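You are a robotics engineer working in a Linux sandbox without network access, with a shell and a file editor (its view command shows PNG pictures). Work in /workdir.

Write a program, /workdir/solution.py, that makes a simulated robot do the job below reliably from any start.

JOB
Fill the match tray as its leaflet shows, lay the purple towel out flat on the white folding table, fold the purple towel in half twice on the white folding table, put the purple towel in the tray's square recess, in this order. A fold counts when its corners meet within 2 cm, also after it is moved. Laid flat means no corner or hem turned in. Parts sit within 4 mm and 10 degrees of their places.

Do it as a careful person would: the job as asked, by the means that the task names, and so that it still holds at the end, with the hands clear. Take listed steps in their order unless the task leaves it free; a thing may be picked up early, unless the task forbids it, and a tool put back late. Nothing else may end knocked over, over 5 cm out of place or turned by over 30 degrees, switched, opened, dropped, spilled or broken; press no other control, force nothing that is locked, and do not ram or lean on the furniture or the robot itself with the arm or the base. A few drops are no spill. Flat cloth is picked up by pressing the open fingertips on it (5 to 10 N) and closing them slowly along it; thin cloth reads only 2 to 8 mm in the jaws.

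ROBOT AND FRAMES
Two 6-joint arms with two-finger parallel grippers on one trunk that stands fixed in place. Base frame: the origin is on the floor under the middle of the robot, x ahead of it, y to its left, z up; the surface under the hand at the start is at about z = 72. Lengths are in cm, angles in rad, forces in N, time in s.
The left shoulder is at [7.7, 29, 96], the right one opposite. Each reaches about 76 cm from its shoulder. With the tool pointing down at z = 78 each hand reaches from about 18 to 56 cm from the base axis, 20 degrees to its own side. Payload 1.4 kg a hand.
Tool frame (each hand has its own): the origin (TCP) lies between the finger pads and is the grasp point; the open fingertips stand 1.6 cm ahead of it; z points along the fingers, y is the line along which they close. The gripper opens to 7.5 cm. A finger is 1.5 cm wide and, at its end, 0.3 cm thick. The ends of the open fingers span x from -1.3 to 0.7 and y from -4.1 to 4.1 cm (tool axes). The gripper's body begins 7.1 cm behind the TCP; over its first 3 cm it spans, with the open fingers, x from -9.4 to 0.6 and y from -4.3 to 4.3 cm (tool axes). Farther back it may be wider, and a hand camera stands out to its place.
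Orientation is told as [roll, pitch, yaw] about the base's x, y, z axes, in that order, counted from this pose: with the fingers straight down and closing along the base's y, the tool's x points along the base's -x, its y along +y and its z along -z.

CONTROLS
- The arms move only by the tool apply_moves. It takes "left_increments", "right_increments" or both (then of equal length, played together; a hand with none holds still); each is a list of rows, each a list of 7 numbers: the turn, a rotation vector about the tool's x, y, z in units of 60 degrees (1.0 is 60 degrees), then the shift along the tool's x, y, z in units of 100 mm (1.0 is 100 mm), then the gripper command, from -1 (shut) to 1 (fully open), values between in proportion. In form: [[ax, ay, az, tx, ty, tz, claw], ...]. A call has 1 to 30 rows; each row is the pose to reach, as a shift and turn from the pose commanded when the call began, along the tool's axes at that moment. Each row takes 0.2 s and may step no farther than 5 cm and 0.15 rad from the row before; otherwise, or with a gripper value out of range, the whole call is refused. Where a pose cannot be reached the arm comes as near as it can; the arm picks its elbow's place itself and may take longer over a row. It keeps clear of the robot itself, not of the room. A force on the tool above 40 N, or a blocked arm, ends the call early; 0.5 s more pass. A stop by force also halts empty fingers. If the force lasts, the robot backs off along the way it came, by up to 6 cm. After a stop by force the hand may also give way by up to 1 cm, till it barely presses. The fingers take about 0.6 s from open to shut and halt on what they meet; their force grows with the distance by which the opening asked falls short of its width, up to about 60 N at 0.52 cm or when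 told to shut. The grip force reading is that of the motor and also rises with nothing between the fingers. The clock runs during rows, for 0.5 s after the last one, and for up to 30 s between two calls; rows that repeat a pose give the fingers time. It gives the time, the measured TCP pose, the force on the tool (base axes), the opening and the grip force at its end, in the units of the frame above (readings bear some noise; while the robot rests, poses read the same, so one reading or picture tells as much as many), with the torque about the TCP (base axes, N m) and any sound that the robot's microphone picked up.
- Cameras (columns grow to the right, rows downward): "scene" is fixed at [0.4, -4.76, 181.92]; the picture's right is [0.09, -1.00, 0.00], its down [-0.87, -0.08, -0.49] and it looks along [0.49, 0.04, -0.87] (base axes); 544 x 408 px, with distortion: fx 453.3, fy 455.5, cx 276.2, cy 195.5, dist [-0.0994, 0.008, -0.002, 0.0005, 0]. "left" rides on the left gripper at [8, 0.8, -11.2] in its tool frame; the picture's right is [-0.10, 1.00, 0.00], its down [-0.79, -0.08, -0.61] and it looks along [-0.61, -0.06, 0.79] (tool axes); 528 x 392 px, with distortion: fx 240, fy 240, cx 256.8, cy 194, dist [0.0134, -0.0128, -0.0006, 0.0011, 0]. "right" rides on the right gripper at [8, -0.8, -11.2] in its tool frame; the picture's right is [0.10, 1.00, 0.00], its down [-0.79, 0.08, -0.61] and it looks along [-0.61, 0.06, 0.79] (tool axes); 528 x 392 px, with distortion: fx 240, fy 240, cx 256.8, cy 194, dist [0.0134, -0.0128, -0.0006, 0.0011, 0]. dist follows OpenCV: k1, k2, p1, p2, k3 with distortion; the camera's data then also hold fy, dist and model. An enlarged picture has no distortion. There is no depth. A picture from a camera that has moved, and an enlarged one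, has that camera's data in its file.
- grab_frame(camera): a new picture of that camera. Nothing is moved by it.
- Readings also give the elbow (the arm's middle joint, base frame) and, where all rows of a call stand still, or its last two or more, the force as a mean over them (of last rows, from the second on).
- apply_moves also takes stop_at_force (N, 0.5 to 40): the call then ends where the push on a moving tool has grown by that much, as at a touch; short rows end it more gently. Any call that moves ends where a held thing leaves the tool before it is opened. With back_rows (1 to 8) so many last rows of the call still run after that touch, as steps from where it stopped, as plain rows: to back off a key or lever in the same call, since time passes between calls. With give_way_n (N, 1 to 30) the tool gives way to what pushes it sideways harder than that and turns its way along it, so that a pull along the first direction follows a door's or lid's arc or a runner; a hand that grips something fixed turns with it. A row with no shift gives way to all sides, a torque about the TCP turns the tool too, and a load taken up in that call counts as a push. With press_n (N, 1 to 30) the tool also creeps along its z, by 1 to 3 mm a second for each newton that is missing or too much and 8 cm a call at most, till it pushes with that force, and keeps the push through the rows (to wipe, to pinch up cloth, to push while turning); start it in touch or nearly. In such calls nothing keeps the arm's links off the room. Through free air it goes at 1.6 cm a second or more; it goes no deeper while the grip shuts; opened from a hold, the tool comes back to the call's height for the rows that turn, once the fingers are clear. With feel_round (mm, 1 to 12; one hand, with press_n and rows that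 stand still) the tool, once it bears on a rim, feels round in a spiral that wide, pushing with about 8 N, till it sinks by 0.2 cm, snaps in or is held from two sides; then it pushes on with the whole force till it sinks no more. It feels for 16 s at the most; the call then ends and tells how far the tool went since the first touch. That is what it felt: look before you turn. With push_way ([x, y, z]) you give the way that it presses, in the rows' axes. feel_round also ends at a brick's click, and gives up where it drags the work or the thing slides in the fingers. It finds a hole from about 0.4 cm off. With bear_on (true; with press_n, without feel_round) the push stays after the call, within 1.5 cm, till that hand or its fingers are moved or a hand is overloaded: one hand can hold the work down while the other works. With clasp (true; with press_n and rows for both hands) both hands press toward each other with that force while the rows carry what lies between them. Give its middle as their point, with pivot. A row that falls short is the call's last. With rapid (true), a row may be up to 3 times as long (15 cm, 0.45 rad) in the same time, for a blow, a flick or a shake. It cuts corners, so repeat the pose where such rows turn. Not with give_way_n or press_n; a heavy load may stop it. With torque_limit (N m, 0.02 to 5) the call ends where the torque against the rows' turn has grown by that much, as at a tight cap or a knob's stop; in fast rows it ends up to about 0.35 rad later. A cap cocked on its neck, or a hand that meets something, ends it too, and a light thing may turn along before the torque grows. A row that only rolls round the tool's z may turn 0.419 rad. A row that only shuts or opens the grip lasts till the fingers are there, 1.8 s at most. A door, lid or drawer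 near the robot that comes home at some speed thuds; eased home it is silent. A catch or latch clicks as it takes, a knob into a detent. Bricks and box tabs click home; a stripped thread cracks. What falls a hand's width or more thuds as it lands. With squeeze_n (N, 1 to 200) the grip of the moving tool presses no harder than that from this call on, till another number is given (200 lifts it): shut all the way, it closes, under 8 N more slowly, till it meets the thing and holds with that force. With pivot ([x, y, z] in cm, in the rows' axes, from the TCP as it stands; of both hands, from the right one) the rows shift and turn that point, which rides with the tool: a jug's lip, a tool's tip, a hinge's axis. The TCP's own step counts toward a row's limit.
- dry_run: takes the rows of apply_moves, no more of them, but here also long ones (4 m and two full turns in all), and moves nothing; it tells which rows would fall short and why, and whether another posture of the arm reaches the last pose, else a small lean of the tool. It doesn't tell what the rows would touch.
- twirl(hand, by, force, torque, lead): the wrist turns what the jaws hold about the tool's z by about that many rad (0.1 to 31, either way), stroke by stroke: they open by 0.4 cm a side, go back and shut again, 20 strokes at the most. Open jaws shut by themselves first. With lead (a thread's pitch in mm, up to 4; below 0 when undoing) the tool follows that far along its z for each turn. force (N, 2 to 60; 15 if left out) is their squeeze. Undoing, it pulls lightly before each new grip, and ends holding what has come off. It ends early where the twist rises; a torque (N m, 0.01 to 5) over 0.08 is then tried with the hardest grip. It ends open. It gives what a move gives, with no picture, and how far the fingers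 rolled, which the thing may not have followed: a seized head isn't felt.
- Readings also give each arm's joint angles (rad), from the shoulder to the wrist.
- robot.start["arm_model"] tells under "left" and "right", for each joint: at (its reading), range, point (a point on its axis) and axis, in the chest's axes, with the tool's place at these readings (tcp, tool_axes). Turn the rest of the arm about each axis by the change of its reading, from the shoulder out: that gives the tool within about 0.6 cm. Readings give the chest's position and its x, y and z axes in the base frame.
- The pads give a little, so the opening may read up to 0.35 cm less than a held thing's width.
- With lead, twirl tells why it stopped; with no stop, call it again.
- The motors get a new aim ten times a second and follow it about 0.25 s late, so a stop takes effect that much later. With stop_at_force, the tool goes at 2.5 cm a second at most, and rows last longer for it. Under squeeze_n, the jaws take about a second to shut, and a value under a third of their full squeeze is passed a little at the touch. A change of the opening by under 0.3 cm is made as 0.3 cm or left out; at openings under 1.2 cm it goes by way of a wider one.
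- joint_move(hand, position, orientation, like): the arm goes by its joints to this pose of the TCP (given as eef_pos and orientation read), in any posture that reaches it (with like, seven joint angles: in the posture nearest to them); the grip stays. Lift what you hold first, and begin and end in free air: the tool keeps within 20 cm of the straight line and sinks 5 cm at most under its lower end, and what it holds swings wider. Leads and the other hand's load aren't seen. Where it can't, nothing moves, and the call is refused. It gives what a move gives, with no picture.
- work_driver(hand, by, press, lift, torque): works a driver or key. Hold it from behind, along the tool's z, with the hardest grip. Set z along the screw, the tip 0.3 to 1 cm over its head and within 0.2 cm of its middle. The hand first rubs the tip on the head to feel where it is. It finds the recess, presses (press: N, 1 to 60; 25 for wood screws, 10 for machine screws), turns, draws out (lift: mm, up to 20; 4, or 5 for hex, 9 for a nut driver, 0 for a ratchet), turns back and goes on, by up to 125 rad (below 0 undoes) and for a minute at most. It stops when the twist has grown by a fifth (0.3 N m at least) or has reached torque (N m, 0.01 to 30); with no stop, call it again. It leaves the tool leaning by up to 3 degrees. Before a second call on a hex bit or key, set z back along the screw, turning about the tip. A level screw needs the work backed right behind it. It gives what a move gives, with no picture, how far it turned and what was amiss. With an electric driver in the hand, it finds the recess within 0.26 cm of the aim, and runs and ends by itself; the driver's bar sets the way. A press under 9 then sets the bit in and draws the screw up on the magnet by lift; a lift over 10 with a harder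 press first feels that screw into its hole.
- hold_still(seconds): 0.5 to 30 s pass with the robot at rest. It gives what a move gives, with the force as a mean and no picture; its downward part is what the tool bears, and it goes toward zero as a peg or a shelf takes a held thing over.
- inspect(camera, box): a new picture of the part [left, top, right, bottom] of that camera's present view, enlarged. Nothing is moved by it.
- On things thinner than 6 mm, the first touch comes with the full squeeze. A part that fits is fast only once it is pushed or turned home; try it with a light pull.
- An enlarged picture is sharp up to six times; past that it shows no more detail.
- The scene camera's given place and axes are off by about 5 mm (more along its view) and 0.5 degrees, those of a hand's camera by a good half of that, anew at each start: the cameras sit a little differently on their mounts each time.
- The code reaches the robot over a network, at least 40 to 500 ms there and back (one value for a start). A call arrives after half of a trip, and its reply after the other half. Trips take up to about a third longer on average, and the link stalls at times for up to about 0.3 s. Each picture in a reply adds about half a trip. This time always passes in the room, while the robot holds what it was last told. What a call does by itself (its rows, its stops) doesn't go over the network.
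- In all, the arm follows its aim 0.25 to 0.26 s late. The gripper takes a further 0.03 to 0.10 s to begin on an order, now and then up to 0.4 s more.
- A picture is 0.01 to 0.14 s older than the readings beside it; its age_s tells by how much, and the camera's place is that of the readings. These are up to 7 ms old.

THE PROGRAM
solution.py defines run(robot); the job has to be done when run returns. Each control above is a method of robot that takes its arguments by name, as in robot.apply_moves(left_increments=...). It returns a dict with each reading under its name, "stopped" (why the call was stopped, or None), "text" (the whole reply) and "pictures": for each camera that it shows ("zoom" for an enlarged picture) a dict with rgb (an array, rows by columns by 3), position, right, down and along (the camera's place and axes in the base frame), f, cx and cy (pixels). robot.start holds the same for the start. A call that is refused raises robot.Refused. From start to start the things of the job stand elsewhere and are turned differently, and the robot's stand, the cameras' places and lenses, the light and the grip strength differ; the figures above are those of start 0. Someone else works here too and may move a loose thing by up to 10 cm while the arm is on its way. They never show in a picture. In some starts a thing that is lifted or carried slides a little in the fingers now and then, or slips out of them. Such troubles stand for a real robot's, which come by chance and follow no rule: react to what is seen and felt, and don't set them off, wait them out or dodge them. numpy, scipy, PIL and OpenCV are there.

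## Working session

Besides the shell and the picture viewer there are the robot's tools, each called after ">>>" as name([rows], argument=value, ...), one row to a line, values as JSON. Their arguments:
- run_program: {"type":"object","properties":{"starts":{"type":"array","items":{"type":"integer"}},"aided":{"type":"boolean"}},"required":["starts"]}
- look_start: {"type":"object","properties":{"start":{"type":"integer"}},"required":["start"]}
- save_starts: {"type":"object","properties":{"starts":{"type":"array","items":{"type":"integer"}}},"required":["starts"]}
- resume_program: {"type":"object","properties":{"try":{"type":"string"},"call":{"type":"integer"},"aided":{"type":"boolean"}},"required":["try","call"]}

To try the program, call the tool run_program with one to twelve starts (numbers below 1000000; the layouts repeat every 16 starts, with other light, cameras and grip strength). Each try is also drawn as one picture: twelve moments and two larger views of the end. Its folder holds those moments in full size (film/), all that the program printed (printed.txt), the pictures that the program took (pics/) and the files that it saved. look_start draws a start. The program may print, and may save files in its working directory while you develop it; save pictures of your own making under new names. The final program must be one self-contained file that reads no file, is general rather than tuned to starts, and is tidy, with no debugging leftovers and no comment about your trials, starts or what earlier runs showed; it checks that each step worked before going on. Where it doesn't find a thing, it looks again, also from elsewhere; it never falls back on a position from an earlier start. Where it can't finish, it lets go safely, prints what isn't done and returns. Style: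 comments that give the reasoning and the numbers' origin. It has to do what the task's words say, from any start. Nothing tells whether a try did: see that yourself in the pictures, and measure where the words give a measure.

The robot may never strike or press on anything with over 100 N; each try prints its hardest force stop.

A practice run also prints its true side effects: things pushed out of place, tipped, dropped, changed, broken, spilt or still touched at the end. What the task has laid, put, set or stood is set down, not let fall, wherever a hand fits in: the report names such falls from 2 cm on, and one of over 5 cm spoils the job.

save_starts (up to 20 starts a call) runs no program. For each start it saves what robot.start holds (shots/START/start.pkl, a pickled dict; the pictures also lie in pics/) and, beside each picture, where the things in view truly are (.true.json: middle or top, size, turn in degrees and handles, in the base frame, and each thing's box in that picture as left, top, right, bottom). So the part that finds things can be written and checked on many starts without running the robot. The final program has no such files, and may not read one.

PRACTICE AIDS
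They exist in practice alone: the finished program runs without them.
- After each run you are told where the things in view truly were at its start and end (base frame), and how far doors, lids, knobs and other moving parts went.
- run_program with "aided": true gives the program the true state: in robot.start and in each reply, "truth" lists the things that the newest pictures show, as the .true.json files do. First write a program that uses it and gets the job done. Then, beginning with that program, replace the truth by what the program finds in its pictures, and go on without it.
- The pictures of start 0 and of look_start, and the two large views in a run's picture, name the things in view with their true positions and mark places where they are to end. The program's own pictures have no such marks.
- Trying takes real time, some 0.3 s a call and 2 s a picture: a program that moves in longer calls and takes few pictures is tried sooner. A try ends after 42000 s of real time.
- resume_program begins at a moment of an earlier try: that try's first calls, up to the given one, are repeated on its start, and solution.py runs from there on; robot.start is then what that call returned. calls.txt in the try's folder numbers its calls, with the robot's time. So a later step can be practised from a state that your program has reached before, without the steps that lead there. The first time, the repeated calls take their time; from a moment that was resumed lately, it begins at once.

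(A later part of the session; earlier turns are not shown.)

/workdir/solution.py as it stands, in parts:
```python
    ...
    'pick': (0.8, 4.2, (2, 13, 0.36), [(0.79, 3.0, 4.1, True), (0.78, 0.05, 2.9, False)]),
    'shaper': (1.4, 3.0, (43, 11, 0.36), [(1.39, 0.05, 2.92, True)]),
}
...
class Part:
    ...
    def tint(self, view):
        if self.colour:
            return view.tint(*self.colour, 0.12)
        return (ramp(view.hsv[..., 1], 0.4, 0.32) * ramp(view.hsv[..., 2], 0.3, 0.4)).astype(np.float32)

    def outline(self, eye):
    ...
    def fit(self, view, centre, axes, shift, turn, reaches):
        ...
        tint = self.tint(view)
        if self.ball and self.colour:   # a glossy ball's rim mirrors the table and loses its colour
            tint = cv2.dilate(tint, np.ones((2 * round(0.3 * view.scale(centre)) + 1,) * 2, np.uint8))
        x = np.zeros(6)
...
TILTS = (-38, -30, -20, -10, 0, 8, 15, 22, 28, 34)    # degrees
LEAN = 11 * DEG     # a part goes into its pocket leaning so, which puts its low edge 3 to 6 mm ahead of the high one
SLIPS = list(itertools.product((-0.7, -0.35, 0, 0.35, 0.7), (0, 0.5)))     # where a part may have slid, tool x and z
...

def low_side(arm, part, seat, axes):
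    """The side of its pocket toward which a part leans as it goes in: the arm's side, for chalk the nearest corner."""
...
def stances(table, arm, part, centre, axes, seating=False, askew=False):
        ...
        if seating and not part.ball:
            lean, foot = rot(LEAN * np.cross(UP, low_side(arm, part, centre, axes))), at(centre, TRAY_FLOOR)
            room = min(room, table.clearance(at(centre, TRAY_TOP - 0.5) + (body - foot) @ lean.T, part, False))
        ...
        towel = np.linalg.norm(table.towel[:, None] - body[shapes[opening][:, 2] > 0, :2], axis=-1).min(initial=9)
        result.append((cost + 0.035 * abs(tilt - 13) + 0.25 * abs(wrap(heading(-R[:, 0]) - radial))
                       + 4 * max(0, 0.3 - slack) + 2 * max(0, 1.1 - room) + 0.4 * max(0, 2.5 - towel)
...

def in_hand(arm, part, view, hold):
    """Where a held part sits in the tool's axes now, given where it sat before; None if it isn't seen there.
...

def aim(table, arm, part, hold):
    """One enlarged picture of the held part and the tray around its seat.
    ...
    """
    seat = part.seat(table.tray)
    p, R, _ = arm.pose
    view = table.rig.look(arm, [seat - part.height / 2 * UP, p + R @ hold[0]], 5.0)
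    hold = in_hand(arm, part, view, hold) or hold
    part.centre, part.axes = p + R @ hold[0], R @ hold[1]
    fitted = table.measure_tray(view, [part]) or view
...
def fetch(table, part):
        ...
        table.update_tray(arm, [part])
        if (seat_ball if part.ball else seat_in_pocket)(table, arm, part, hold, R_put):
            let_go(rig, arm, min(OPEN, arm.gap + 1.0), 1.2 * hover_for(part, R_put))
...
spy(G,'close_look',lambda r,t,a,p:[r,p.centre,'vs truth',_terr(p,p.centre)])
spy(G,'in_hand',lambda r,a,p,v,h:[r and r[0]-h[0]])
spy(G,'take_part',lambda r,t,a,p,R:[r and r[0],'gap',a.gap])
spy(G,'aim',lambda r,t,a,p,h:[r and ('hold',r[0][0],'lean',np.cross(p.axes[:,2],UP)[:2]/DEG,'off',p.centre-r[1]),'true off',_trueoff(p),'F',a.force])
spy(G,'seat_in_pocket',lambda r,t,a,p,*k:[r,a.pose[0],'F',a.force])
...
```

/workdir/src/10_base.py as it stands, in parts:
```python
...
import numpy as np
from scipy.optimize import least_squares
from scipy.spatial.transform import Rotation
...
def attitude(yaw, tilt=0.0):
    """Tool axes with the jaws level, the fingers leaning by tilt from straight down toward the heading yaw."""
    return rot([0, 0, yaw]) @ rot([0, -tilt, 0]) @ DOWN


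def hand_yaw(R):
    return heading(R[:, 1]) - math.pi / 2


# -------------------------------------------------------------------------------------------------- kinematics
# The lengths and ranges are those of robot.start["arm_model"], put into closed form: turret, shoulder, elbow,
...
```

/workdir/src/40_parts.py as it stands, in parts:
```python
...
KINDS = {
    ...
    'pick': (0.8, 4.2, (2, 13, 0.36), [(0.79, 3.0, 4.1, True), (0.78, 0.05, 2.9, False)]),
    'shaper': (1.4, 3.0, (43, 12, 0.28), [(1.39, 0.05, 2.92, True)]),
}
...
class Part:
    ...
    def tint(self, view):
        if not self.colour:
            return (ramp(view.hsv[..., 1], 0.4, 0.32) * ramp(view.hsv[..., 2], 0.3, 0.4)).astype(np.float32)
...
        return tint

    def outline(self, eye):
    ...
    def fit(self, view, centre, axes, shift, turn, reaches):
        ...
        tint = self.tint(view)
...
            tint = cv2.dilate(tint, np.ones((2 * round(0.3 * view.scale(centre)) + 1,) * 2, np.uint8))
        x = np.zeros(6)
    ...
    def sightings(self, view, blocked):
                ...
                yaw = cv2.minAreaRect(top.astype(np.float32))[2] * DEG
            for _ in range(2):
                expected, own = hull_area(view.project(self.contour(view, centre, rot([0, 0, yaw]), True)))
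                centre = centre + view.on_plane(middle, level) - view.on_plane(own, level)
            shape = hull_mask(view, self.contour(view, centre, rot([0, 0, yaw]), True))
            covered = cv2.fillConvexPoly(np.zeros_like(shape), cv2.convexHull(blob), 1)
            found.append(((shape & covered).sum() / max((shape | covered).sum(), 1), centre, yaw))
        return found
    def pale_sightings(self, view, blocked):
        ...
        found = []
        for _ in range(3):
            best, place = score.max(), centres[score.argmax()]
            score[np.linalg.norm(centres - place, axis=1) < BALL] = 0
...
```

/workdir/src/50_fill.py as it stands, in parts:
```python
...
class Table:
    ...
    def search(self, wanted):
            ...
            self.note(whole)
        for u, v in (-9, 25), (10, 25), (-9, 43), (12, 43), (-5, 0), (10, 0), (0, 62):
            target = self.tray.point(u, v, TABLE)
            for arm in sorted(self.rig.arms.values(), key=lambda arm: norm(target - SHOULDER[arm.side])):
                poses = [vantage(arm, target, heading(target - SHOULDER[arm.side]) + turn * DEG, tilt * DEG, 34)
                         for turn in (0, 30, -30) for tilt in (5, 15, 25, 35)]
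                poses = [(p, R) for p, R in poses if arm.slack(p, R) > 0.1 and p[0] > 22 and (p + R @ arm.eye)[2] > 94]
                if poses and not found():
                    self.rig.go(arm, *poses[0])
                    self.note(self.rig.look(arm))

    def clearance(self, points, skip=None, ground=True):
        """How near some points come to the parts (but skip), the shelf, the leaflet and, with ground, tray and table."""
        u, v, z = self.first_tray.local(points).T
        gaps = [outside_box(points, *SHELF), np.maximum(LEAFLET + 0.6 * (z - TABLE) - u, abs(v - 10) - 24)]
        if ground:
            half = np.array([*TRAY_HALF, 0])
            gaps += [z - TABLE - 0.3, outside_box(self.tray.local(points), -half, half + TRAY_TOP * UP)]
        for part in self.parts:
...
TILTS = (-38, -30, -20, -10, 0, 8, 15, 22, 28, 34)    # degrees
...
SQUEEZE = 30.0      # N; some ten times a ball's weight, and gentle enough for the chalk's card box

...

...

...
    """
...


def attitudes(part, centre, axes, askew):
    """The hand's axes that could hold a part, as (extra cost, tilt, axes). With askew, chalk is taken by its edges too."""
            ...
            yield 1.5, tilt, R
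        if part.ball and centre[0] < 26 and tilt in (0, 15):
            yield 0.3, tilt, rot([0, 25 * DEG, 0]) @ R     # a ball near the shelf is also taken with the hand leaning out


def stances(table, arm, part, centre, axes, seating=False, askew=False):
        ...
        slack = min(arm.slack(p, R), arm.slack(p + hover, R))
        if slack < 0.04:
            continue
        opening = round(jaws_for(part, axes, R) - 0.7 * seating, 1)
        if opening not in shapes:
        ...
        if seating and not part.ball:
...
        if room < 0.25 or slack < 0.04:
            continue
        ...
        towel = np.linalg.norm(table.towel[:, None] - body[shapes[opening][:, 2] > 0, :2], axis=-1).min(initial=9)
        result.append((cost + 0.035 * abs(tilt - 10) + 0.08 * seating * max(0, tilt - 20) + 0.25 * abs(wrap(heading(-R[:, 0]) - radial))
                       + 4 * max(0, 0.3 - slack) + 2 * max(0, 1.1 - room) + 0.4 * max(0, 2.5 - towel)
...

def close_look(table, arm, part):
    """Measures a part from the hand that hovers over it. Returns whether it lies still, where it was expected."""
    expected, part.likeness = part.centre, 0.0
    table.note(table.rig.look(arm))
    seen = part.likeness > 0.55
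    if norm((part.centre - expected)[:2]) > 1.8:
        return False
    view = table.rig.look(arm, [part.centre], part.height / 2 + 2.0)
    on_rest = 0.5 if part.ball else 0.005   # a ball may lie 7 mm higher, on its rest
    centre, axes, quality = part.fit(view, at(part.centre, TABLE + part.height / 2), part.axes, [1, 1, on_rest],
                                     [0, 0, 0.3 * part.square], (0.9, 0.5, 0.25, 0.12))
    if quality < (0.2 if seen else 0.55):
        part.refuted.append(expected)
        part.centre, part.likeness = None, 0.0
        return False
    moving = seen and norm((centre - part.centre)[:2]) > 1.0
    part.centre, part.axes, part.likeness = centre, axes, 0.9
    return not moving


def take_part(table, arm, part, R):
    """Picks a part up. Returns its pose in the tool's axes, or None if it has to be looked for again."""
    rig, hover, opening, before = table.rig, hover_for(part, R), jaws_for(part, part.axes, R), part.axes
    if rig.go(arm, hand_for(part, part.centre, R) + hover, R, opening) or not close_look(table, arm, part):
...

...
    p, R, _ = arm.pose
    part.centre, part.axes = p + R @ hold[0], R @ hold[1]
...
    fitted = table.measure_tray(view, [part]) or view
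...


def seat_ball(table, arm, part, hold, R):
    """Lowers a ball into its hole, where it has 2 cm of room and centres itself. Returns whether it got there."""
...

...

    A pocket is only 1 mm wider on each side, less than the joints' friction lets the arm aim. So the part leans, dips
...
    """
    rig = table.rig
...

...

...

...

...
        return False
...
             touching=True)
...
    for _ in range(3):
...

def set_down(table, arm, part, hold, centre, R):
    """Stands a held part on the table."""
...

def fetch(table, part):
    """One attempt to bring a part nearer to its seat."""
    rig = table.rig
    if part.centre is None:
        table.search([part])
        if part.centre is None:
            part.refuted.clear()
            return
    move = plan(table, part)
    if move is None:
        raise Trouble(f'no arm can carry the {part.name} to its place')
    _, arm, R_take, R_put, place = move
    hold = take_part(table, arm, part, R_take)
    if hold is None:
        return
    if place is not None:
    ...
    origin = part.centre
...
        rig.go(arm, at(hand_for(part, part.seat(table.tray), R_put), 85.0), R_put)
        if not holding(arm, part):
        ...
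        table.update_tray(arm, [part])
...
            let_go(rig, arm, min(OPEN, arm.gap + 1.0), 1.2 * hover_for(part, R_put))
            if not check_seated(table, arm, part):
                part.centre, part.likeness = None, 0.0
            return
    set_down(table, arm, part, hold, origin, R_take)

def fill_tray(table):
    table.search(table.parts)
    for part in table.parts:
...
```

View /workdir/tmp/a.png

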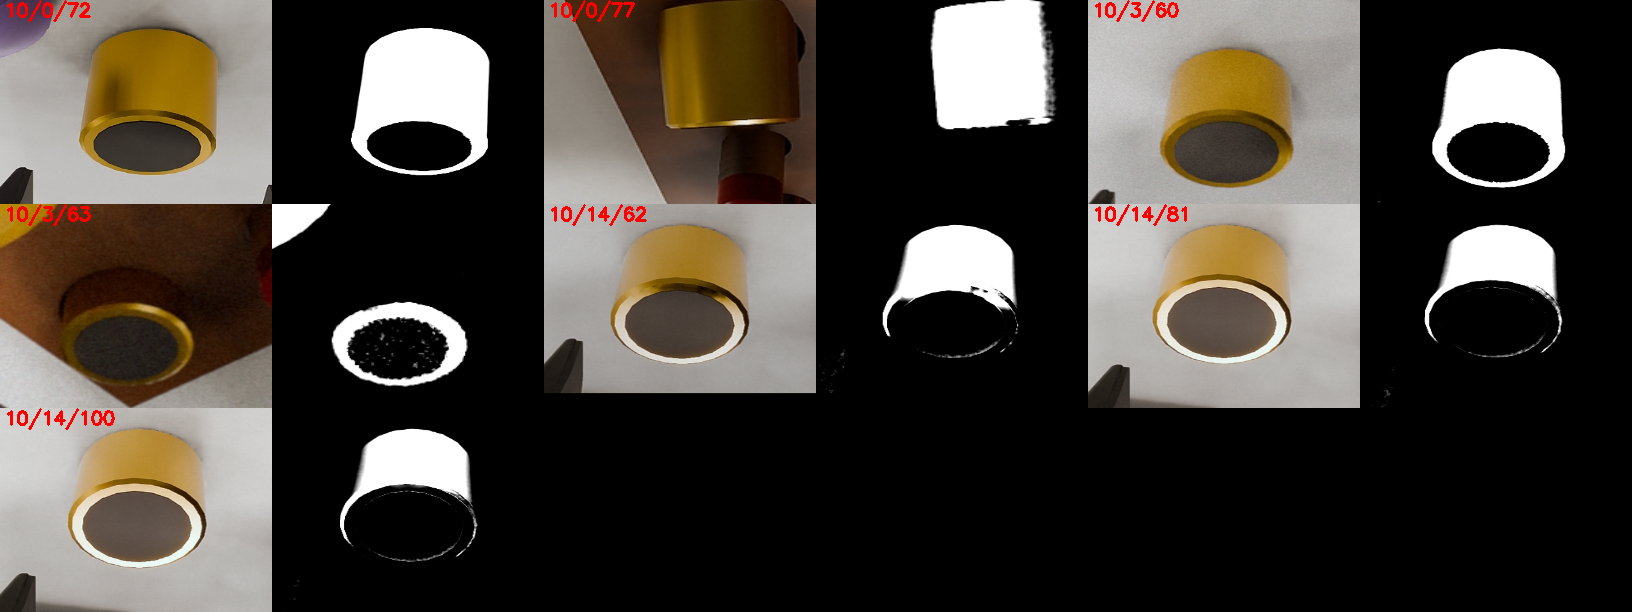

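```bash
cd /workdir
cat > tmp/p2.py <<'E'
exec(open('/workdir/tmp/ed.py').read())
sub(P,"'shaper': (1.4, 3.0, (43, 11, 0.36)","'shaper': (1.4, 3.0, (43, 12, 0.28)")
sub(P,'''        if self.colour:
            return view.tint(*self.colour, 0.12)
        return (ramp(view.hsv[..., 1], 0.4, 0.32) * ramp(view.hsv[..., 2], 0.3, 0.4)).astype(np.float32)
''','''        if not self.colour:
            return (ramp(view.hsv[..., 1], 0.4, 0.32) * ramp(view.hsv[..., 2], 0.3, 0.4)).astype(np.float32)
        tint = view.tint(*self.colour, 0.12)
        if self.name == 'shaper':   # its top is a dark disc in a brass ring that may glare, so its patches are filled in
            for blob in cv2.findContours((tint > 0.3).astype(np.uint8), cv2.RETR_EXTERNAL, cv2.CHAIN_APPROX_SIMPLE)[0]:
                if cv2.contourArea(blob) > 0.25 * hull_area(blob)[0]:
                    cv2.fillConvexPoly(tint, cv2.convexHull(blob), 1.0)
        return tint
''')
sub(P,'''        if self.ball and self.colour:   # a glossy ball's rim mirrors the table and loses its colour
''','''        if self.name in ('red ball', 'yellow ball', 'shaper'):   # a glossy rim mirrors the table and loses its colour
''')
between(F,"LEAN = 11 * DEG","SQUEEZE =",'''LEAN = 14 * DEG     # a part goes into its pocket leaning so, which puts its low edge 4 to 8 mm ahead of the high one
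''')
between(F,"def low_side(","def attitudes(",'''def best_lean(table, arm, part, seat, R, body):
    """The side toward which a held part can best lean as it enters its pocket, as (room, slack, direction).

    It leans along the jaws, where its place in the hand is least well known; chalk leans onto a corner.
    """
    options, foot = [], at(seat, TRAY_FLOOR)
    for turn in (45, -45, 135, -135) if part.square else (0, 180):
        low = toward(hand_yaw(R) + turn * DEG)
        lean, p = rot(LEAN * np.cross(UP, low)), hand_for(part, seat, R)
        options.append((table.clearance(at(seat, TRAY_TOP - 0.4) + (p + body @ R.T - foot) @ lean.T, part, False),
                        arm.slack(at(seat, TRAY_TOP) + lean @ (p - foot), lean @ R), low))
    return max(options, key=lambda option: min(option[0], 1.1, 6 * option[1] - 0.1) + 0.3 * R[:, 2] @ option[2])


''')
between(F,"            lean, foot = rot(LEAN","        if room < 0.25",'''            room, slack = map(min, (room, slack), best_lean(table, arm, part, centre, R, shapes[opening]))
''')
sub(F,'''        if slack < 0.04:
            continue
        opening''','''        if slack < 0.04:
            continue
        opening''')
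sub(F,"result.append((cost + 0.035 * abs(tilt - 13) + 0.25","result.append((cost + 0.035 * abs(tilt - 10) + 0.08 * seating * max(0, tilt - 20) + 0.25")
between(F,"def in_hand(","def take_part(","")
between(F,"def aim(","def seat_ball(",'''def sight_seat(table, arm, part, hold):
    """Where a held part's pocket is, as this hand sees it in one enlarged picture: its mouth and its axes."""
    mouth = at(part.seat(table.tray), TRAY_TOP)
    p, R, _ = arm.pose
    part.centre, part.axes = p + R @ hold[0], R @ hold[1]
    view = table.rig.look(arm, [mouth, part.centre], 5.0)
    fitted = table.measure_tray(view, [part]) or view
    # The part too was placed by where its ray met a level plane, so an error in the hand's height cancels.
    return view.on_plane(fitted.project(mouth), TRAY_TOP), view.R @ fitted.R.T @ table.tray.axes


''')
between(F,"def seat_in_pocket(","def set_down(",'''def seat_in_pocket(table, arm, part, hold, R, miss):
    """Puts a held part into its pocket; miss (cm) shifts the first touch. Returns whether it reached the floor.

    A pocket is only 1 mm wider on each side, less than the joints' friction lets the arm aim. So the part leans, dips
    its low edge in well clear of the wall, is pushed against that wall, which lines it up, and is righted as it sinks.
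    The pushes are 2 to 4 N: more than the joints' friction, less than what would slide the tray.
    """
    rig = table.rig
    mouth, axes = at(part.seat(table.tray), TRAY_TOP), table.tray.axes
    low = best_lean(table, arm, part, part.seat(table.tray), R, gripper_points(arm, arm.gap + 0.9))[2]
    aside, foot = np.cross(UP, low), hold[0] - part.height / 2 * hold[1][:, 2]
    start = (miss[0] - 0.65) * low + miss[1] * aside

    def pose(place, lean):
        """The tool's pose with the middle of the part's foot at that place."""
        leaning = rot(lean * aside) @ upright(part, hold, R, axes)
        return place - leaning @ foot, leaning

    def where():
        return arm.pose[0] + arm.pose[1] @ foot

    def push(step, lean, *forces):
        """Moves the foot on by a step, if nothing holds it, with these forces (toward the low side, aside, down)."""
        goal = pose(where() + step, lean)
        rig.move({arm: arm.path(*[arm.pushing(*goal, np.array([low, aside, -UP]).T @ force) for force in forces],
                                step=0.6, rows=2)}, touching=True)
        return where()[2] - TRAY_TOP

    if rig.move({arm: arm.path(pose(mouth + start + 1.5 * UP, LEAN), step=1.6, rows=2)}):
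        return False
    mouth, axes = sight_seat(table, arm, part, hold)
    rig.move({arm: arm.path(pose(mouth + start + 0.8 * UP, LEAN), pose(mouth + start + 0.1 * UP, LEAN), step=0.4, rows=2)},
             touching=True)
    touch = push(-0.1 * UP, LEAN, (0, 0, 1.5))
    push(0.5 * low, LEAN, (1.0, 0, 2.5), (2.5, 0, 2.5))
    push(0.2 * low, LEAN, (2.5, 2, 2.5), (2.5, -2, 2.5), (2.5, 0, 2.5))
    height = push(-0.3 * UP, 0.0, (1.5, 0, 3))
    for _ in range(3):
        before = height
        if height > TRAY_FLOOR - TRAY_TOP + 0.15:
            height = push(-0.2 * UP, 0.0, (0, 2, 3.5), (-2, 0, 3.5), (0, -2, 3.5), (2, 0, 3.5), (0, 0, 4))
        if height > before - 0.15:
            break
    # The floor is 1.4 cm under the rim. A part that has slid in the jaws still shows that drop after its first touch.
    seated = height < -0.8 or height < touch - 1.05
    if seated:
        push(0 * UP, 0.0, (0, 0, 1))
    return seated


def check_seated(table, arm, part):
    """Looks at a part from the hand above it. A pocket leaves no choice of place, so it only has to be still there."""
    part.centre, part.axes = part.seat(table.tray), table.tray.axes
    view = table.rig.look(arm, [part.centre], 6.0)
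    fitted = table.measure_tray(view, [part]) or view
    if part.ball:
        centre, _, quality = part.fit(fitted, part.centre, part.axes, [0.5, 0.5, 0.05], [0, 0, 0], (0.5, 0.3, 0.15))
        part.seated = quality > 0.35 and norm((centre - part.centre)[:2]) < 0.6
    else:
        top = ring(at(part.centre, TRAY_FLOOR + part.height), 0.7 * part.half, 12)[0]
        part.seated = sample(part.tint(view), fitted.project(top)).mean() > 0.5 or view.hsv[..., 2].max() > 9
    return part.seated


''')
sub(F," or view.hsv[..., 2].max() > 9","")
sub(F,'''    for _ in range(3):
        rig.go(arm, at(hand_for''','''    for miss in (0, 0), (-0.5, 0.25), (0.45, -0.25), (0, 0):
        rig.go(arm, at(hand_for''')
sub(F,"if (seat_ball if part.ball else seat_in_pocket)(table, arm, part, hold, R_put):","if seat_ball(table, arm, part, hold, R_put) if part.ball else seat_in_pocket(table, arm, part, hold, R_put, miss):")
sub(C,'''def hand_yaw(R):
    return heading(R[:, 1]) - math.pi / 2


''','')
sub(B,'''@ rot([0, -tilt, 0]) @ DOWN
''','''@ rot([0, -tilt, 0]) @ DOWN


def hand_yaw(R):
    return heading(R[:, 1]) - math.pi / 2
''')
between(DV,"spy(G,'in_hand'","spy(G,'take_part'","")
between(DV,"spy(G,'aim'","spy(G,'check_seated'",'''spy(G,'sight_seat',lambda r,t,a,p,h:['foot off',p.centre-p.height/2*p.axes[:,2]-r[0],'true',_trueoff(p)-p.height/2*(p.axes[:,2]-UP)-1.4*UP,'lean',p.axes[:2,2]/DEG])
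spy(G,'seat_in_pocket',lambda r,t,a,p,h,*k:[r,'foot z',(a.pose[0]+a.pose[1]@h[0])[2]-p.height/2-TRAY_TOP,'F',a.force])
_move=Rig.move
def _m(self,paths,*a,**k):
    r=_move(self,paths,*a,**k);f=_sys._getframe(1)
    if f.f_code.co_name=='push':
        L=f.f_back.f_locals;log('      push',np.array([L['low'],L['aside'],UP])@(L['where']()-L['mouth']),'F',np.array([L['low'],L['aside'],UP])@L['arm'].force)
    return r
Rig.move=_m
''')
E
python3 tmp/p2.py; cat > tmp/s2.py <<'E'
exec(open('/workdir/tmp/lib.py').read())
# close_look and check_seated offline
for r,s in (10,0),(10,3),(10,9),(10,14):
    prev=None
    for v in views(r,s):
        if v.tag in('close_look','check_seated') and v.f>400:
            best=min(KINDS,key=lambda n:norm(v.project(np.array(v.truth[NAMES[n]]['centre']))-v.size/2) if NAMES[n] in v.truth else 1e9)
            p=Part(best);c=np.array(v.truth[NAMES[best]]['centre']);T=v.truth['wooden match tray'];tr=Tray(*T['centre'][:2],(T['yaw']+90)*DEG)
            if v.tag=='close_look' and best=='shaper':
                sg=max(p.sightings(prev,prev.hidden),key=lambda k:k[0]-norm(k[1]-c))
                ce,_,q=p.fit(v,sg[1],np.eye(3),[1,1,.005],[0,0,0],(.9,.5,.25,.12));print(s,v.n,best,round(sg[0],2),sg[1]-c,round(q,2),ce-c)
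            if v.tag=='check_seated' and not p.ball:
                rough=Tray.spot(v,tr) if s==14 else tr
                for n in KINDS:
                    t=v.truth.get(NAMES[n]);v.hidden|=hull_mask(v,Part(n).contour(v,np.array(t['centre']),np.eye(3)),.4)
                f,q=(rough or tr).fit(v,.03,1,WIDE)
                top=ring(at(p.seat(rough or tr),TRAY_FLOOR+p.height),.7*p.half,12)[0]
                print(s,v.n,best,'seated?',round(q,2),sample(p.tint(v),f.project(top)).mean().round(2),c-p.seat(tr))
        prev=v
E
python3 tmp/s2.py
```

```text
0 30 blue chalk seated? 0.85 1.0 [-0.1  -0.1  -0.05]
0 35 green chalk seated? 0.86 1.0 [ 0.1  -0.1  -0.05]
0 64 timer seated? 0.32 0.58 [ 0.1 -0.   0. ]
0 70 pick seated? 0.06 0.0 [0.1 0.1 0. ]
0 72 shaper 0.92 [-0.27  0.09  0.  ] 0.52 [-0.3   0.1   0.01]
0 77 shaper seated? 0.61 1.0 [0.1 0.1 0.5]
3 31 blue chalk seated? 0.98 1.0 [ 0.1  -0.   -0.05]
3 44 green chalk seated? 0.98 1.0 [ 0.   -0.   -0.05]
3 53 timer seated? 0.92 1.0 [ 0.1 -0.   0. ]
3 58 pick seated? 0.86 0.82 [0.1 0.  0. ]
3 60 shaper 0.98 [0.16 0.52 0.  ] 0.81 [0.16 0.57 0.01]
3 63 shaper seated? 0.5 1.0 [0.1 0.  0. ]
9 31 blue chalk seated? 0.92 1.0 [-0.1  -0.1  -0.05]
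9 36 green chalk seated? 0.69 1.0 [ 0.1  -0.   -0.05]
9 56 timer seated? 0.82 0.68 [0.1 0.9 0.1]
14 33 blue chalk seated? 0.4 0.0 [ 0.1  -0.1  -0.05]
14 42 green chalk seated? 0.38 0.0 [ 0.1  -0.1  -0.05]
14 55 timer seated? 0.25 0.5 [ 0.1 -0.1  0. ]
14 60 pick seated? 0.42 0.0 [ 0.1 -0.1  0. ]
14 62 shaper 0.62 [ 0.11 -1.13  0.  ] 0.56 [-0.02 -0.42 -0.01]
14 81 shaper 0.55 [ 0.09 -1.26  0.  ] 0.53 [ 0.02 -0.4  -0.01]
14 100 shaper 0.54 [ 0.08 -1.24  0.  ] 0.55 [-0.04 -0.39 -0.01]
14 119 shaper 0.54 [ 0.14 -1.3   0.  ] 0.5 [ 0.04 -0.44 -0.01]
14 138 shaper 0.56 [ 0.06 -1.23  0.  ] 0.53 [-0.04 -0.41 -0.01]
14 153 shaper 0.88 [ 0.07 -0.7   0.  ] 0.74 [ 0.   -0.47 -0.  ]
```

```bash
cd /workdir; cat > tmp/p3.py <<'E'
exec(open('/workdir/tmp/ed.py').read())
between(F,"def close_look(","def take_part(",'''def close_look(table, arm, part):
    """Measures a part twice from the hand that hovers over it. Returns whether it lies still, where it was expected."""
    def fit(view, guess):
        on_rest = 0.4 if part.ball else 0.005   # a ball may lie 7 mm higher, on its rest
        return part.fit(view, at(guess, TABLE + part.height / 2), part.axes, [1, 1, on_rest],
                        [0, 0, 0.3 * part.square], (0.9, 0.5, 0.25, 0.12))

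    expected, part.likeness = part.centre, 0.0
    whole = table.rig.look(arm)
    table.note(whole)
    if norm((part.centre - expected)[:2]) > 1.8:
        return False
    first = fit(whole, part.centre)[0]
    centre, axes, quality = fit(table.rig.look(arm, [first], part.height / 2 + 2.0), first)
    if quality < (0.25 if part.likeness > 0.45 else 0.5):
        part.refuted.append(expected)
        part.centre, part.likeness = None, 0.0
        return False
    part.centre, part.axes, part.likeness = centre, axes, 0.9
    return norm((centre - first)[:2]) < 0.8


''')
between(F,"        for u, v in (-9, 25), (10, 25)","    def clearance(",'''        for u, v in (-9, 25), (10, 25), (-9, 43), (12, 43), (-5, 0), (10, 0), (0, 62):
            views = self.views_of(self.tray.point(u, v, TABLE))
            while not found() and (view := next(views, None)):
                self.note(view)

    def views_of(self, target, distance=34, margin=None):
        """Yields a picture of a place from each hand that can get one, the nearer arm first."""
        for arm in sorted(self.rig.arms.values(), key=lambda arm: norm(target - SHOULDER[arm.side])):
            poses = [vantage(arm, target, heading(target - SHOULDER[arm.side]) + turn * DEG, tilt * DEG, distance)
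                     for turn in (0, 30, -30) for tilt in (0, 8, 15, 25, 35)]
            poses = [(p, R) for p, R in poses if arm.slack(p, R) > 0.1 and p[0] > 22 and p[2] > 84
                     and (p + R @ arm.eye)[2] > 94]
            if poses:
                self.rig.go(arm, *poses[0], OPEN)
                yield self.rig.look(arm, margin and [target], margin)

''')
between(F,"def check_seated(","def set_down(",'''def check_seated(table, view, part):
    """Whether a picture shows a part in its seat. A pocket leaves no choice of place, so it only has to be still there."""
    part.centre, part.axes = part.seat(table.tray), table.tray.axes
    fitted = table.measure_tray(view, [part]) or view
    if part.ball:
        centre, _, quality = part.fit(fitted, part.centre, part.axes, [0.5, 0.5, 0.05], [0, 0, 0], (0.5, 0.3, 0.15))
        part.seated = quality > 0.35 and norm((centre - part.centre)[:2]) < 0.6
    else:
        top = ring(at(part.centre, TRAY_FLOOR + part.height), 0.7 * part.half, 12)[0]
        part.seated = sample(part.tint(view), fitted.project(top)).mean() > 0.5
    return part.seated


''')
sub(F,'''            if not check_seated(table, arm, part):
                part.centre, part.likeness = None, 0.0
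''','''            seat = part.seat(table.tray)
            views = itertools.chain([rig.look(arm, [seat], 6.0)], table.views_of(seat, 30, 12))
            if not any(check_seated(table, view, part) for view in views):
                part.centre, part.likeness = None, 0.0
''')
sub(DV,"lambda r,t,a,p:[r,'true off'","lambda r,t,a,p:[r,'true off'")
E
python3 tmp/p3.py; cat tmp/t7.py
```

```text
exec(open('/workdir/tmp/lib.py').read())
for s in (2,3,5,7,8,11,12):
    rig=rig_of(s);T=truth(s);tt=T['wooden match tray'];tray=Tray(*tt['centre'][:2],(tt['yaw']+90)*DEG);tb=Table(rig,tray)
    v=rig.scene;tb.chart,tb.room=bare_table(v);tb.towel=tb.chart.xy[::3,::3][tb.chart.draw(v,purple(v),73.5)[::3,::3]>.5]
    for p in tb.parts: t=T[NAMES[p.name]];p.centre=np.array(t['centre']);p.axes=rot([0,0,t['yaw']*DEG])
    o='%2d '%s;t0=time.time()
    for p in tb.parts:
        try:
            r=plan(tb,p);o+='%s %s%.1f %d/%d>%d%s|'%(p.name[:2],r[1].side[0],r[0],heading(-r[2][:,0])/DEG,round(math.asin(-r[2][2,0])/DEG),heading(-r[3][:,0])/DEG,'' if r[4] is None else ' RELAY(%d,%d)'%tuple(r[4][:2]))
        except TypeError as e: o+=p.name[:2]+' NONE|'
        p.centre,p.axes,p.seated=p.seat(tray),tray.axes,True
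    print(o,round(time.time()-t0,1))
```

```bash
cd /workdir; cat > tmp/t7.py <<'E'
exec(open('/workdir/tmp/lib.py').read())
rng=np.random.default_rng(int(sys.argv[3]) if len(sys.argv)>3 else 0)
for s in eval(sys.argv[1]):
    rig=rig_of(s);T=truth(s);tt=T['wooden match tray'];tray=Tray(*tt['centre'][:2],(tt['yaw']+90)*DEG);tb=Table(rig,tray)
    v=rig.scene;tb.chart,tb.room=bare_table(v);tb.towel=tb.chart.xy[::3,::3][tb.chart.draw(v,purple(v),73.5)[::3,::3]>.5]
    for p in tb.parts: t=T[NAMES[p.name]];p.centre=np.array(t['centre'])+rng.normal(size=3)*[1,1,0]*float(sys.argv[2]);p.axes=rot([0,0,t['yaw']*DEG])
    o='%2d '%s;t0=time.time()
    for p in tb.parts:
        r=plan(tb,p)
        if r: o+='%s %s%.1f %d/%d>%d%s|'%(p.name[:2],r[1].side[0],r[0],heading(-r[2][:,0])/DEG,round(math.asin(-r[2][2,0])/DEG),heading(-r[3][:,0])/DEG,'' if r[4] is None else ' RELAY(%d,%d)'%tuple(r[4][:2]))
        else: o+=p.name[:2]+' NONE%s|'%p.centre
        p.centre,p.axes,p.seated=p.seat(tray),tray.axes,True
    print(o,round(time.time()-t0,1),flush=True)
E
python3 tmp/t7.py "range(0,16,2)" 0.4 > tmp/o1 & python3 tmp/t7.py "range(1,16,2)" 0.4 > tmp/o2; wait; sort -n tmp/o1 tmp/o2
```

```text
 0 wh r0.2 24/8>14|re r0.6 60/15>-59|ye r0.4 45/8>-59|bl r0.3 36/8>0|gr r0.7 24/8>90|ti r1.7 52/22>-45|pi r0.9 34/8>-75|sh r3.0 33/28>75| 1.4
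 1 wh r0.4 52/15>0|re r0.4 30/8>-59|ye r0.3 30/8>-59|bl r0.3 69/8>0|gr r0.6 17/8>90|ti r1.7 68/0>45|pi r1.1 7/8>-90|sh r0.6 47/8>75| 1.4
 2 wh l1.0 15/8>-14|re l4.0 14/8>-14|ye NONE[38.5  16.22 75.8 ]|bl l3.8 16/28>-45|gr NONE[19.04 22.45 73.3 ]|ti NONE[31.2 18.2 74.5]|pi NONE[43.24  7.01 74.1 ]|sh NONE[52.17 25.78 73.5 ]| 7.8
 3 wh r0.5 70/22>29|re r2.3 0/-25>75|ye r0.4 60/8>-59|bl l7.8 18/-38>61 RELAY(28,11)|gr r2.7 42/22>90|ti l2.4 -28/15>-56 RELAY(28,14)|pi r0.7 88/8>-59|sh r0.7 55/15>-59| 3.8
 4 wh r0.2 20/8>14|re r1.6 60/15>-59|ye r0.4 45/8>-59|bl r0.4 99/8>0|gr r0.8 47/8>90|ti r0.4 52/8>-45|pi r1.0 54/8>-75|sh r0.6 39/8>90| 1.5
 5 wh r0.4 15/8>0|re r1.0 47/-17>-59|ye r0.4 48/8>-59|bl l5.9 -37/-30>50 RELAY(37,8)|gr r1.1 60/8>-90|ti r0.3 21/8>-45|pi r0.5 45/8>-59|sh r0.3 25/8>-45| 2.5
 6 wh r0.2 29/8>14|re r0.4 65/8>-59|ye r0.4 45/8>-59|bl r0.4 84/8>0|gr r0.6 49/8>90|ti r0.4 47/8>-45|pi r0.9 19/8>-75|sh r0.6 51/15>-59| 1.5
 7 wh r1.9 -22/-30>0|re NONE[ 18.97 -10.46  75.8 ]|ye r0.4 49/8>-59|bl r0.8 31/15>90|gr r0.6 44/8>-90|ti r0.3 40/8>-45|pi r0.5 25/8>-59|sh r0.3 26/8>-45| 3.4
 8 wh r0.7 52/28>0|re r1.0 47/-17>-59|ye r0.3 20/8>-59|bl r1.0 6/8>0|gr r2.3 116/22>90|ti r0.4 17/8>-45|pi r0.6 56/8>-59|sh r0.3 52/8>-45| 1.5
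 9 wh r0.2 45/8>14|re r1.3 90/8>-59|ye r0.4 45/8>-59|bl r0.5 93/8>0|gr r0.7 -9/8>90|ti r2.1 45/28>-45|pi r0.9 53/8>-75|sh r2.8 28/22>75| 1.4
10 wh r0.2 46/8>14|re r1.0 55/1>-59|ye r0.7 56/22>-59|bl r1.5 -79/8>0|gr r0.6 11/8>90|ti r0.3 17/8>-45|pi r0.9 41/8>-75|sh r0.6 35/8>90| 1.4
11 wh r0.2 44/8>29|re r2.3 -1/-25>75|ye r0.4 59/8>-59|bl r1.3 52/22>90|gr r2.7 85/0>90|ti r0.3 42/8>45|pi r0.7 32/8>-59|sh r0.4 33/8>-45| 1.8
12 wh r0.2 8/8>0|re r1.5 17/-24>-59|ye r0.3 35/8>-59|bl r0.3 22/8>0|gr r2.9 15/-10>-90|ti r0.3 16/8>-45|pi r0.5 76/8>-59|sh r0.5 -19/8>-75| 1.6
13 wh r0.2 29/8>14|re r0.5 58/15>-59|ye r0.4 45/8>-59|bl r0.7 82/8>0|gr r0.7 70/8>90|ti r0.6 31/15>-45|pi r0.9 20/8>-75|sh r0.6 15/8>90| 1.4
14 wh r0.2 28/8>14|re r0.4 59/8>-59|ye r0.4 52/8>-59|bl r0.3 52/8>0|gr r0.6 54/8>90|ti r0.4 11/8>-45|pi r1.0 42/15>90|sh r1.2 70/0>-59| 1.5
15 wh r0.2 27/8>0|re r0.7 118/8>-59|ye r0.3 27/8>-59|bl r0.5 22/8>0|gr r2.5 21/22>90|ti r1.5 -15/22>-45|pi r1.3 53/15>-75|sh r0.6 46/8>75| 1.4
```

```bash
cd /workdir; cat > tmp/p4.py <<'E'
exec(open('/workdir/tmp/ed.py').read())
sub(F,'''        if part.ball and centre[0] < 26 and tilt in (0, 15):
            yield 0.3, tilt, rot([0, 25 * DEG, 0]) @ R     # a ball near the shelf is also taken with the hand leaning out
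''','''        if part.ball and centre[0] < 26 and tilt in (-20, 0, 15, 28):
            for lean in 15, 27, 39:     # a ball near the shelf is also taken with the hand leaning out
                yield lean / 80, tilt, rot([0, lean * DEG, 0]) @ R
''')
E
python3 tmp/p4.py; python3 - <<'E'
exec(open('/workdir/tmp/lib.py').read())
for s in 3,7,11,12:
    rig=rig_of(s);T=truth(s);tt=T['wooden match tray'];tray=Tray(*tt['centre'][:2],(tt['yaw']+90)*DEG);tb=Table(rig,tray)
    v=rig.scene;tb.chart,tb.room=bare_table(v);tb.towel=np.zeros((0,2))
    for p in tb.parts: t=T[NAMES[p.name]];p.centre=np.array(t['centre']);p.axes=rot([0,0,t['yaw']*DEG])
    p=tb.parts[0];p.centre,p.seated=p.seat(tray),True
    p=tb.parts[1];c=p.centre.copy();print(s,c,T[[k for k in T if 'rest' in k][0]]['centre'])
    for dx in 0,-.5,-1,-2,-4:
        p.centre=c+[dx,0,0];r=plan(tb,p);print('   ',dx,r and (round(r[0],1),r[1].side,r[2][:,2],hand_yaw(r[2])/DEG))
E
```

```text
3 [21.   4.  75.8] [29.0, 4.0, 72.6]
    0 (np.float64(2.1), 'right', array([-0.41,  0.  , -0.91]), 0.0)
    -0.5 (np.float64(2.2), 'right', array([-0.41,  0.  , -0.91]), 0.0)
    -1 (np.float64(2.7), 'right', array([-0.41,  0.  , -0.91]), 0.0)
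    -2 None
    -4 None
7 [ 19.5 -10.2  75.8] [27.3, -11.8, 72.6]
    0 (np.float64(2.6), 'right', array([-0.45,  0.  , -0.89]), -9.8258203021273)
    -0.5 (np.float64(2.9), 'right', array([-0.45,  0.  , -0.89]), -9.8258203021273)
    -1 None
    -2 None
    -4 None
11 [20.1  3.1 75.8] [28.1, 3.0, 72.6]
    0 (np.float64(2.6), 'right', array([-0.41, -0.  , -0.91]), -0.7771772139494482)
    -0.5 (np.float64(2.5), 'right', array([-0.41, -0.  , -0.91]), -0.7771772139494482)
    -1 None
    -2 None
    -4 None
12 [ 19.7 -15.6  75.8] [27.7, -15.5, 72.6]
    0 (np.float64(1.1), 'right', array([-0.45,  0.  , -0.89]), 14.332017652498308)
    -0.5 (np.float64(1.4), 'right', array([-0.63,  0.  , -0.78]), 25.030523923115084)
    -1 (np.float64(1.3), 'right', array([-0.63,  0.  , -0.78]), 25.030523923115084)
    -2 (np.float64(1.3), 'right', array([-0.63,  0.  , -0.78]), 12.562698421364097)
    -4 (np.float64(3.6), 'right', array([-0.73, -0.01, -0.68]), 0.8910251707085147)
```

```bash
cd /workdir; cat > tmp/p5.py <<'E'
exec(open('/workdir/tmp/ed.py').read())
between(F,"def fetch(","    _, arm, R_take",'''def fetch(table, part):
    """One attempt to bring a part nearer to its seat. Returns False if there is none to make."""
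    if part.centre is None:
        part.refuted.clear()
        table.search([part])
    move = part.centre is not None and plan(table, part)
    if move:
        carry_part(table, part, *move[1:])
    return bool(move)


def carry_part(table, part, arm, R_take, R_put, place):
    """Picks a part up and seats it or, given a place, stands it there. One that won't go in is put back."""
    rig = table.rig
''')
sub(F,"    _, arm, R_take, R_put, place = move\n","")
between(F,"def fill_tray(",None,'''def fill_tray(table):
    """Goes through the leaflet's steps. Within a step, a part that its neighbour shuts in waits for that neighbour."""
    table.search(table.parts)
    for step in table.parts[:3], table.parts[3:5], table.parts[5:]:
        for _ in range(5 * len(step)):
            if not any(fetch(table, part) for part in step if not part.seated):
                break
        for part in step:
            if not part.seated:
                raise Trouble(f'the {part.name} is not in its place')
''')
sub(F,"    if part.centre is None:\n        part.refuted.clear()\n        table.search([part])\n","    for _ in range(2):\n        if part.centre is None:\n            table.search([part])\n        if part.centre is None:\n            part.refuted.clear()\n")
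E
python3 tmp/p5.py
cat > src/70_towel.py <<'E'


# ---------------------------------------------------------------------------------------------- seeing the towel

class Outline:
    """The towel's footprint in one picture: points 1 mm apart, counter-clockwise, and which of them are in plain sight."""

    def __init__(self, view, middle, half, layers=1):
        chart = Chart(middle - half, middle + half, 0.07)
        tint, unseen = purple(view), cv2.dilate(view.hidden, np.ones((5, 5), np.uint8)).astype(np.float32)
        # A place lies under the cloth if both its foot and its top look purple; that leaves out the cloth's sides.
        levels = TABLE + 0.05, TABLE + layers * LAYER
        mask = (np.minimum(*(chart.draw(view, tint, z) for z in levels)) > 0.5).astype(np.uint8)
        unseen = np.maximum(*(chart.draw(view, unseen, z, 1.0) for z in levels))
        unseen[[0, 1, -2, -1]] = unseen[:, [0, 1, -2, -1]] = 1
        contours = cv2.findContours(mask, cv2.RETR_EXTERNAL, cv2.CHAIN_APPROX_NONE)[0]
        contour = max(contours, key=cv2.contourArea, default=np.zeros((1, 1, 2), np.int32))
        self.area = cv2.contourArea(contour) * chart.cell ** 2
        rough = gaussian_filter1d(chart.places(contour[:, 0]), 1.0, axis=0, mode='wrap')
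        way = np.r_[0, np.linalg.norm(np.diff(rough, axis=0), axis=1).cumsum()]
        self.points = np.array([np.interp(np.arange(0, way[-1] + 0.05, 0.1), way, k) for k in rough.T]).T
        self.seen = sample(unseen, chart.pixels(self.points)) == 0

    def corners(self):
        """The places where two straight edges meet at about a right angle, as (quality, point, way into the cloth).

        Folds make such places too, but theirs are rounded, or are not square.
        """
        points, count = self.points, len(self.points)
        if count < 60:
            return []
        before, after = (np.roll(points, k, 0) - points for k in (9, -9))
        angle = np.arctan2(cross(after, before), (after * before).sum(1)) % (2 * math.pi)
        found = []
        for i in np.flatnonzero((angle == minimum_filter1d(angle, 15, mode='wrap')) & (angle < 135 * DEG)):
            arms = [(i + sign * np.arange(3, 17)) % count for sign in (1, -1)]
            if not self.seen[np.r_[i, arms[0][:8], arms[1][:8]]].all():
                continue
            (a, u, bent_a), (b, v, bent_b) = (line_through(points[arm]) for arm in arms)
            tip = a + u * cross(b - a, v) / max(cross(u, v), 0.2)
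            askew = math.acos(np.clip(u @ v, -1, 1)) - math.pi / 2
            found.append((askew / DEG, norm(tip - points[i]), bent_a + bent_b, at(tip, TABLE), at(unit(u + v), 0)))
        return found


def cross(a, b):
    return a[..., 0] * b[..., 1] - a[..., 1] * b[..., 0]


def line_through(points):
    """The best line through points in the plane: its middle, its way from first to last, and their scatter about it."""
    middle = points.mean(0)
    _, spread, axes = np.linalg.svd(points - middle, full_matrices=False)
    return middle, axes[0] * np.sign(axes[0] @ (points[-1] - points[0])), spread[1] / math.sqrt(len(points))
E
sed -i 's/^from scipy.optimize import least_squares/from scipy.ndimage import gaussian_filter1d, minimum_filter1d\nfrom scipy.optimize import least_squares/' src/10_base.py
sed -i 's/^TOWEL, LAYER = 24.5, 0.3 .*/TOWEL, LAYER = 25.8, 0.55   # the towel'"'"'s side and thickness, measured in pictures/' src/60_cloth.py
cat > tmp/k1.py <<'E'
exec(open('/workdir/tmp/lib.py').read())
ims=[]
for s,n in (0,202),(3,197),(4,17),(7,27),(9,168),(11,25),(12,17),(14,161),(5,17),(21,32),(21,47),(28,32):
    v=load(10,s,n);t=v.truth['purple towel'];o=np.array(t['own_corners']);im=show(v,label=f'{s}/{n}')
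    O=Outline(v,np.array(t['centre']),24);line='%d/%d A%d:'%(s,n,O.area)
    dots(im,v.project(np.c_[O.points,np.full(len(O.points),72.3)])[::3],(255,255,0),0)
    for j,c in enumerate(O.corners()):
        d=np.linalg.norm(o[:,:2]-c[3][:2],axis=1)
        line+=' %s[%d %.2f %.3f%s]'%('abcdefghijk'[j],c[0],c[1],c[2],' #%d'%(d.argmin()+1) if d.min()<1.5 else '')
        p=v.project(c[3]);dots(im,p,(0,0,255),2);cv2.putText(im,'abcdefghijk'[j],(int(p[0])+5,int(p[1])),0,.8,(0,0,255),2)
    print(line);ims.append(im[40:368,54:490])
sheet(ims,4)
E
python3 tmp/k1.py
```

```text
0/202 A218: a[-77 0.95 0.166] b[-52 0.81 0.127] c[63 0.44 0.072 #1] d[-74 2.08 0.142] e[10 0.11 0.030] f[-7 0.14 0.021 #3] g[27 0.15 0.022] h[21 0.28 0.096] i[2 0.35 0.098] j[-3 0.11 0.021 #4] k[6 0.28 0.067]
3/197 A249: a[55 0.54 0.157 #1] b[22 0.13 0.030] c[21 0.20 0.127 #3] d[4 0.09 0.013 #4] e[22 0.11 0.015]
4/17 A258: a[-14 0.33 0.115] b[23 0.15 0.036] c[-7 0.15 0.026 #3] d[3 0.09 0.026 #4] e[-4 0.13 0.015]
7/27 A269: a[0 0.39 0.199] b[70 0.31 0.138] c[18 0.14 0.035] d[-8 0.15 0.023 #3] e[2 0.10 0.019 #4] f[11 0.12 0.026]
9/168 A211: a[47 0.30 0.221] b[-23 0.21 0.194 #1] c[-3 0.16 0.020] d[-87 1.38 0.076] e[-78 0.44 0.174 #2] f[2 0.21 0.056] g[-39 0.10 0.041 #3] h[25 0.14 0.019] i[8 0.20 0.034] j[-10 0.10 0.023 #4] k[5 0.28 0.083]
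11/25 A237: a[-4 0.29 0.064] b[7 0.38 0.237] c[16 0.35 0.263] d[-2 0.09 0.026] e[35 0.07 0.027] f[-18 0.23 0.024 #3] g[8 0.14 0.058] h[30 5.36 0.199] i[-7 0.11 0.026 #4] j[-51 0.21 0.027] k[8 0.29 0.071]
12/17 A219: a[61 0.35 0.134] b[62 0.52 0.083] c[34 0.18 0.168 #1] d[7 0.14 0.025] e[50 0.76 0.137] f[-5 0.19 0.032 #3] g[35 0.26 0.121] h[12 0.22 0.039] i[0 0.12 0.015 #4] j[14 0.23 0.053]
14/161 A257: a[63 0.88 0.124] b[-7 0.25 0.096] c[29 0.13 0.027] d[2 0.06 0.017] e[11 0.05 0.055]
5/17 A45: a[-2 0.19 0.023]
21/32 A586: a[4 0.12 0.016 #2] b[6 0.11 0.018 #3] c[38 0.08 0.041] d[-4 0.09 0.019 #1]
21/47 A311: a[4 0.09 0.016 #2] b[4 0.16 0.026 #3] c[30 0.15 0.024]
28/32 A589: a[3 0.10 0.027 #2] b[2 0.14 0.017 #3] c[-1 0.07 0.022 #1]
```

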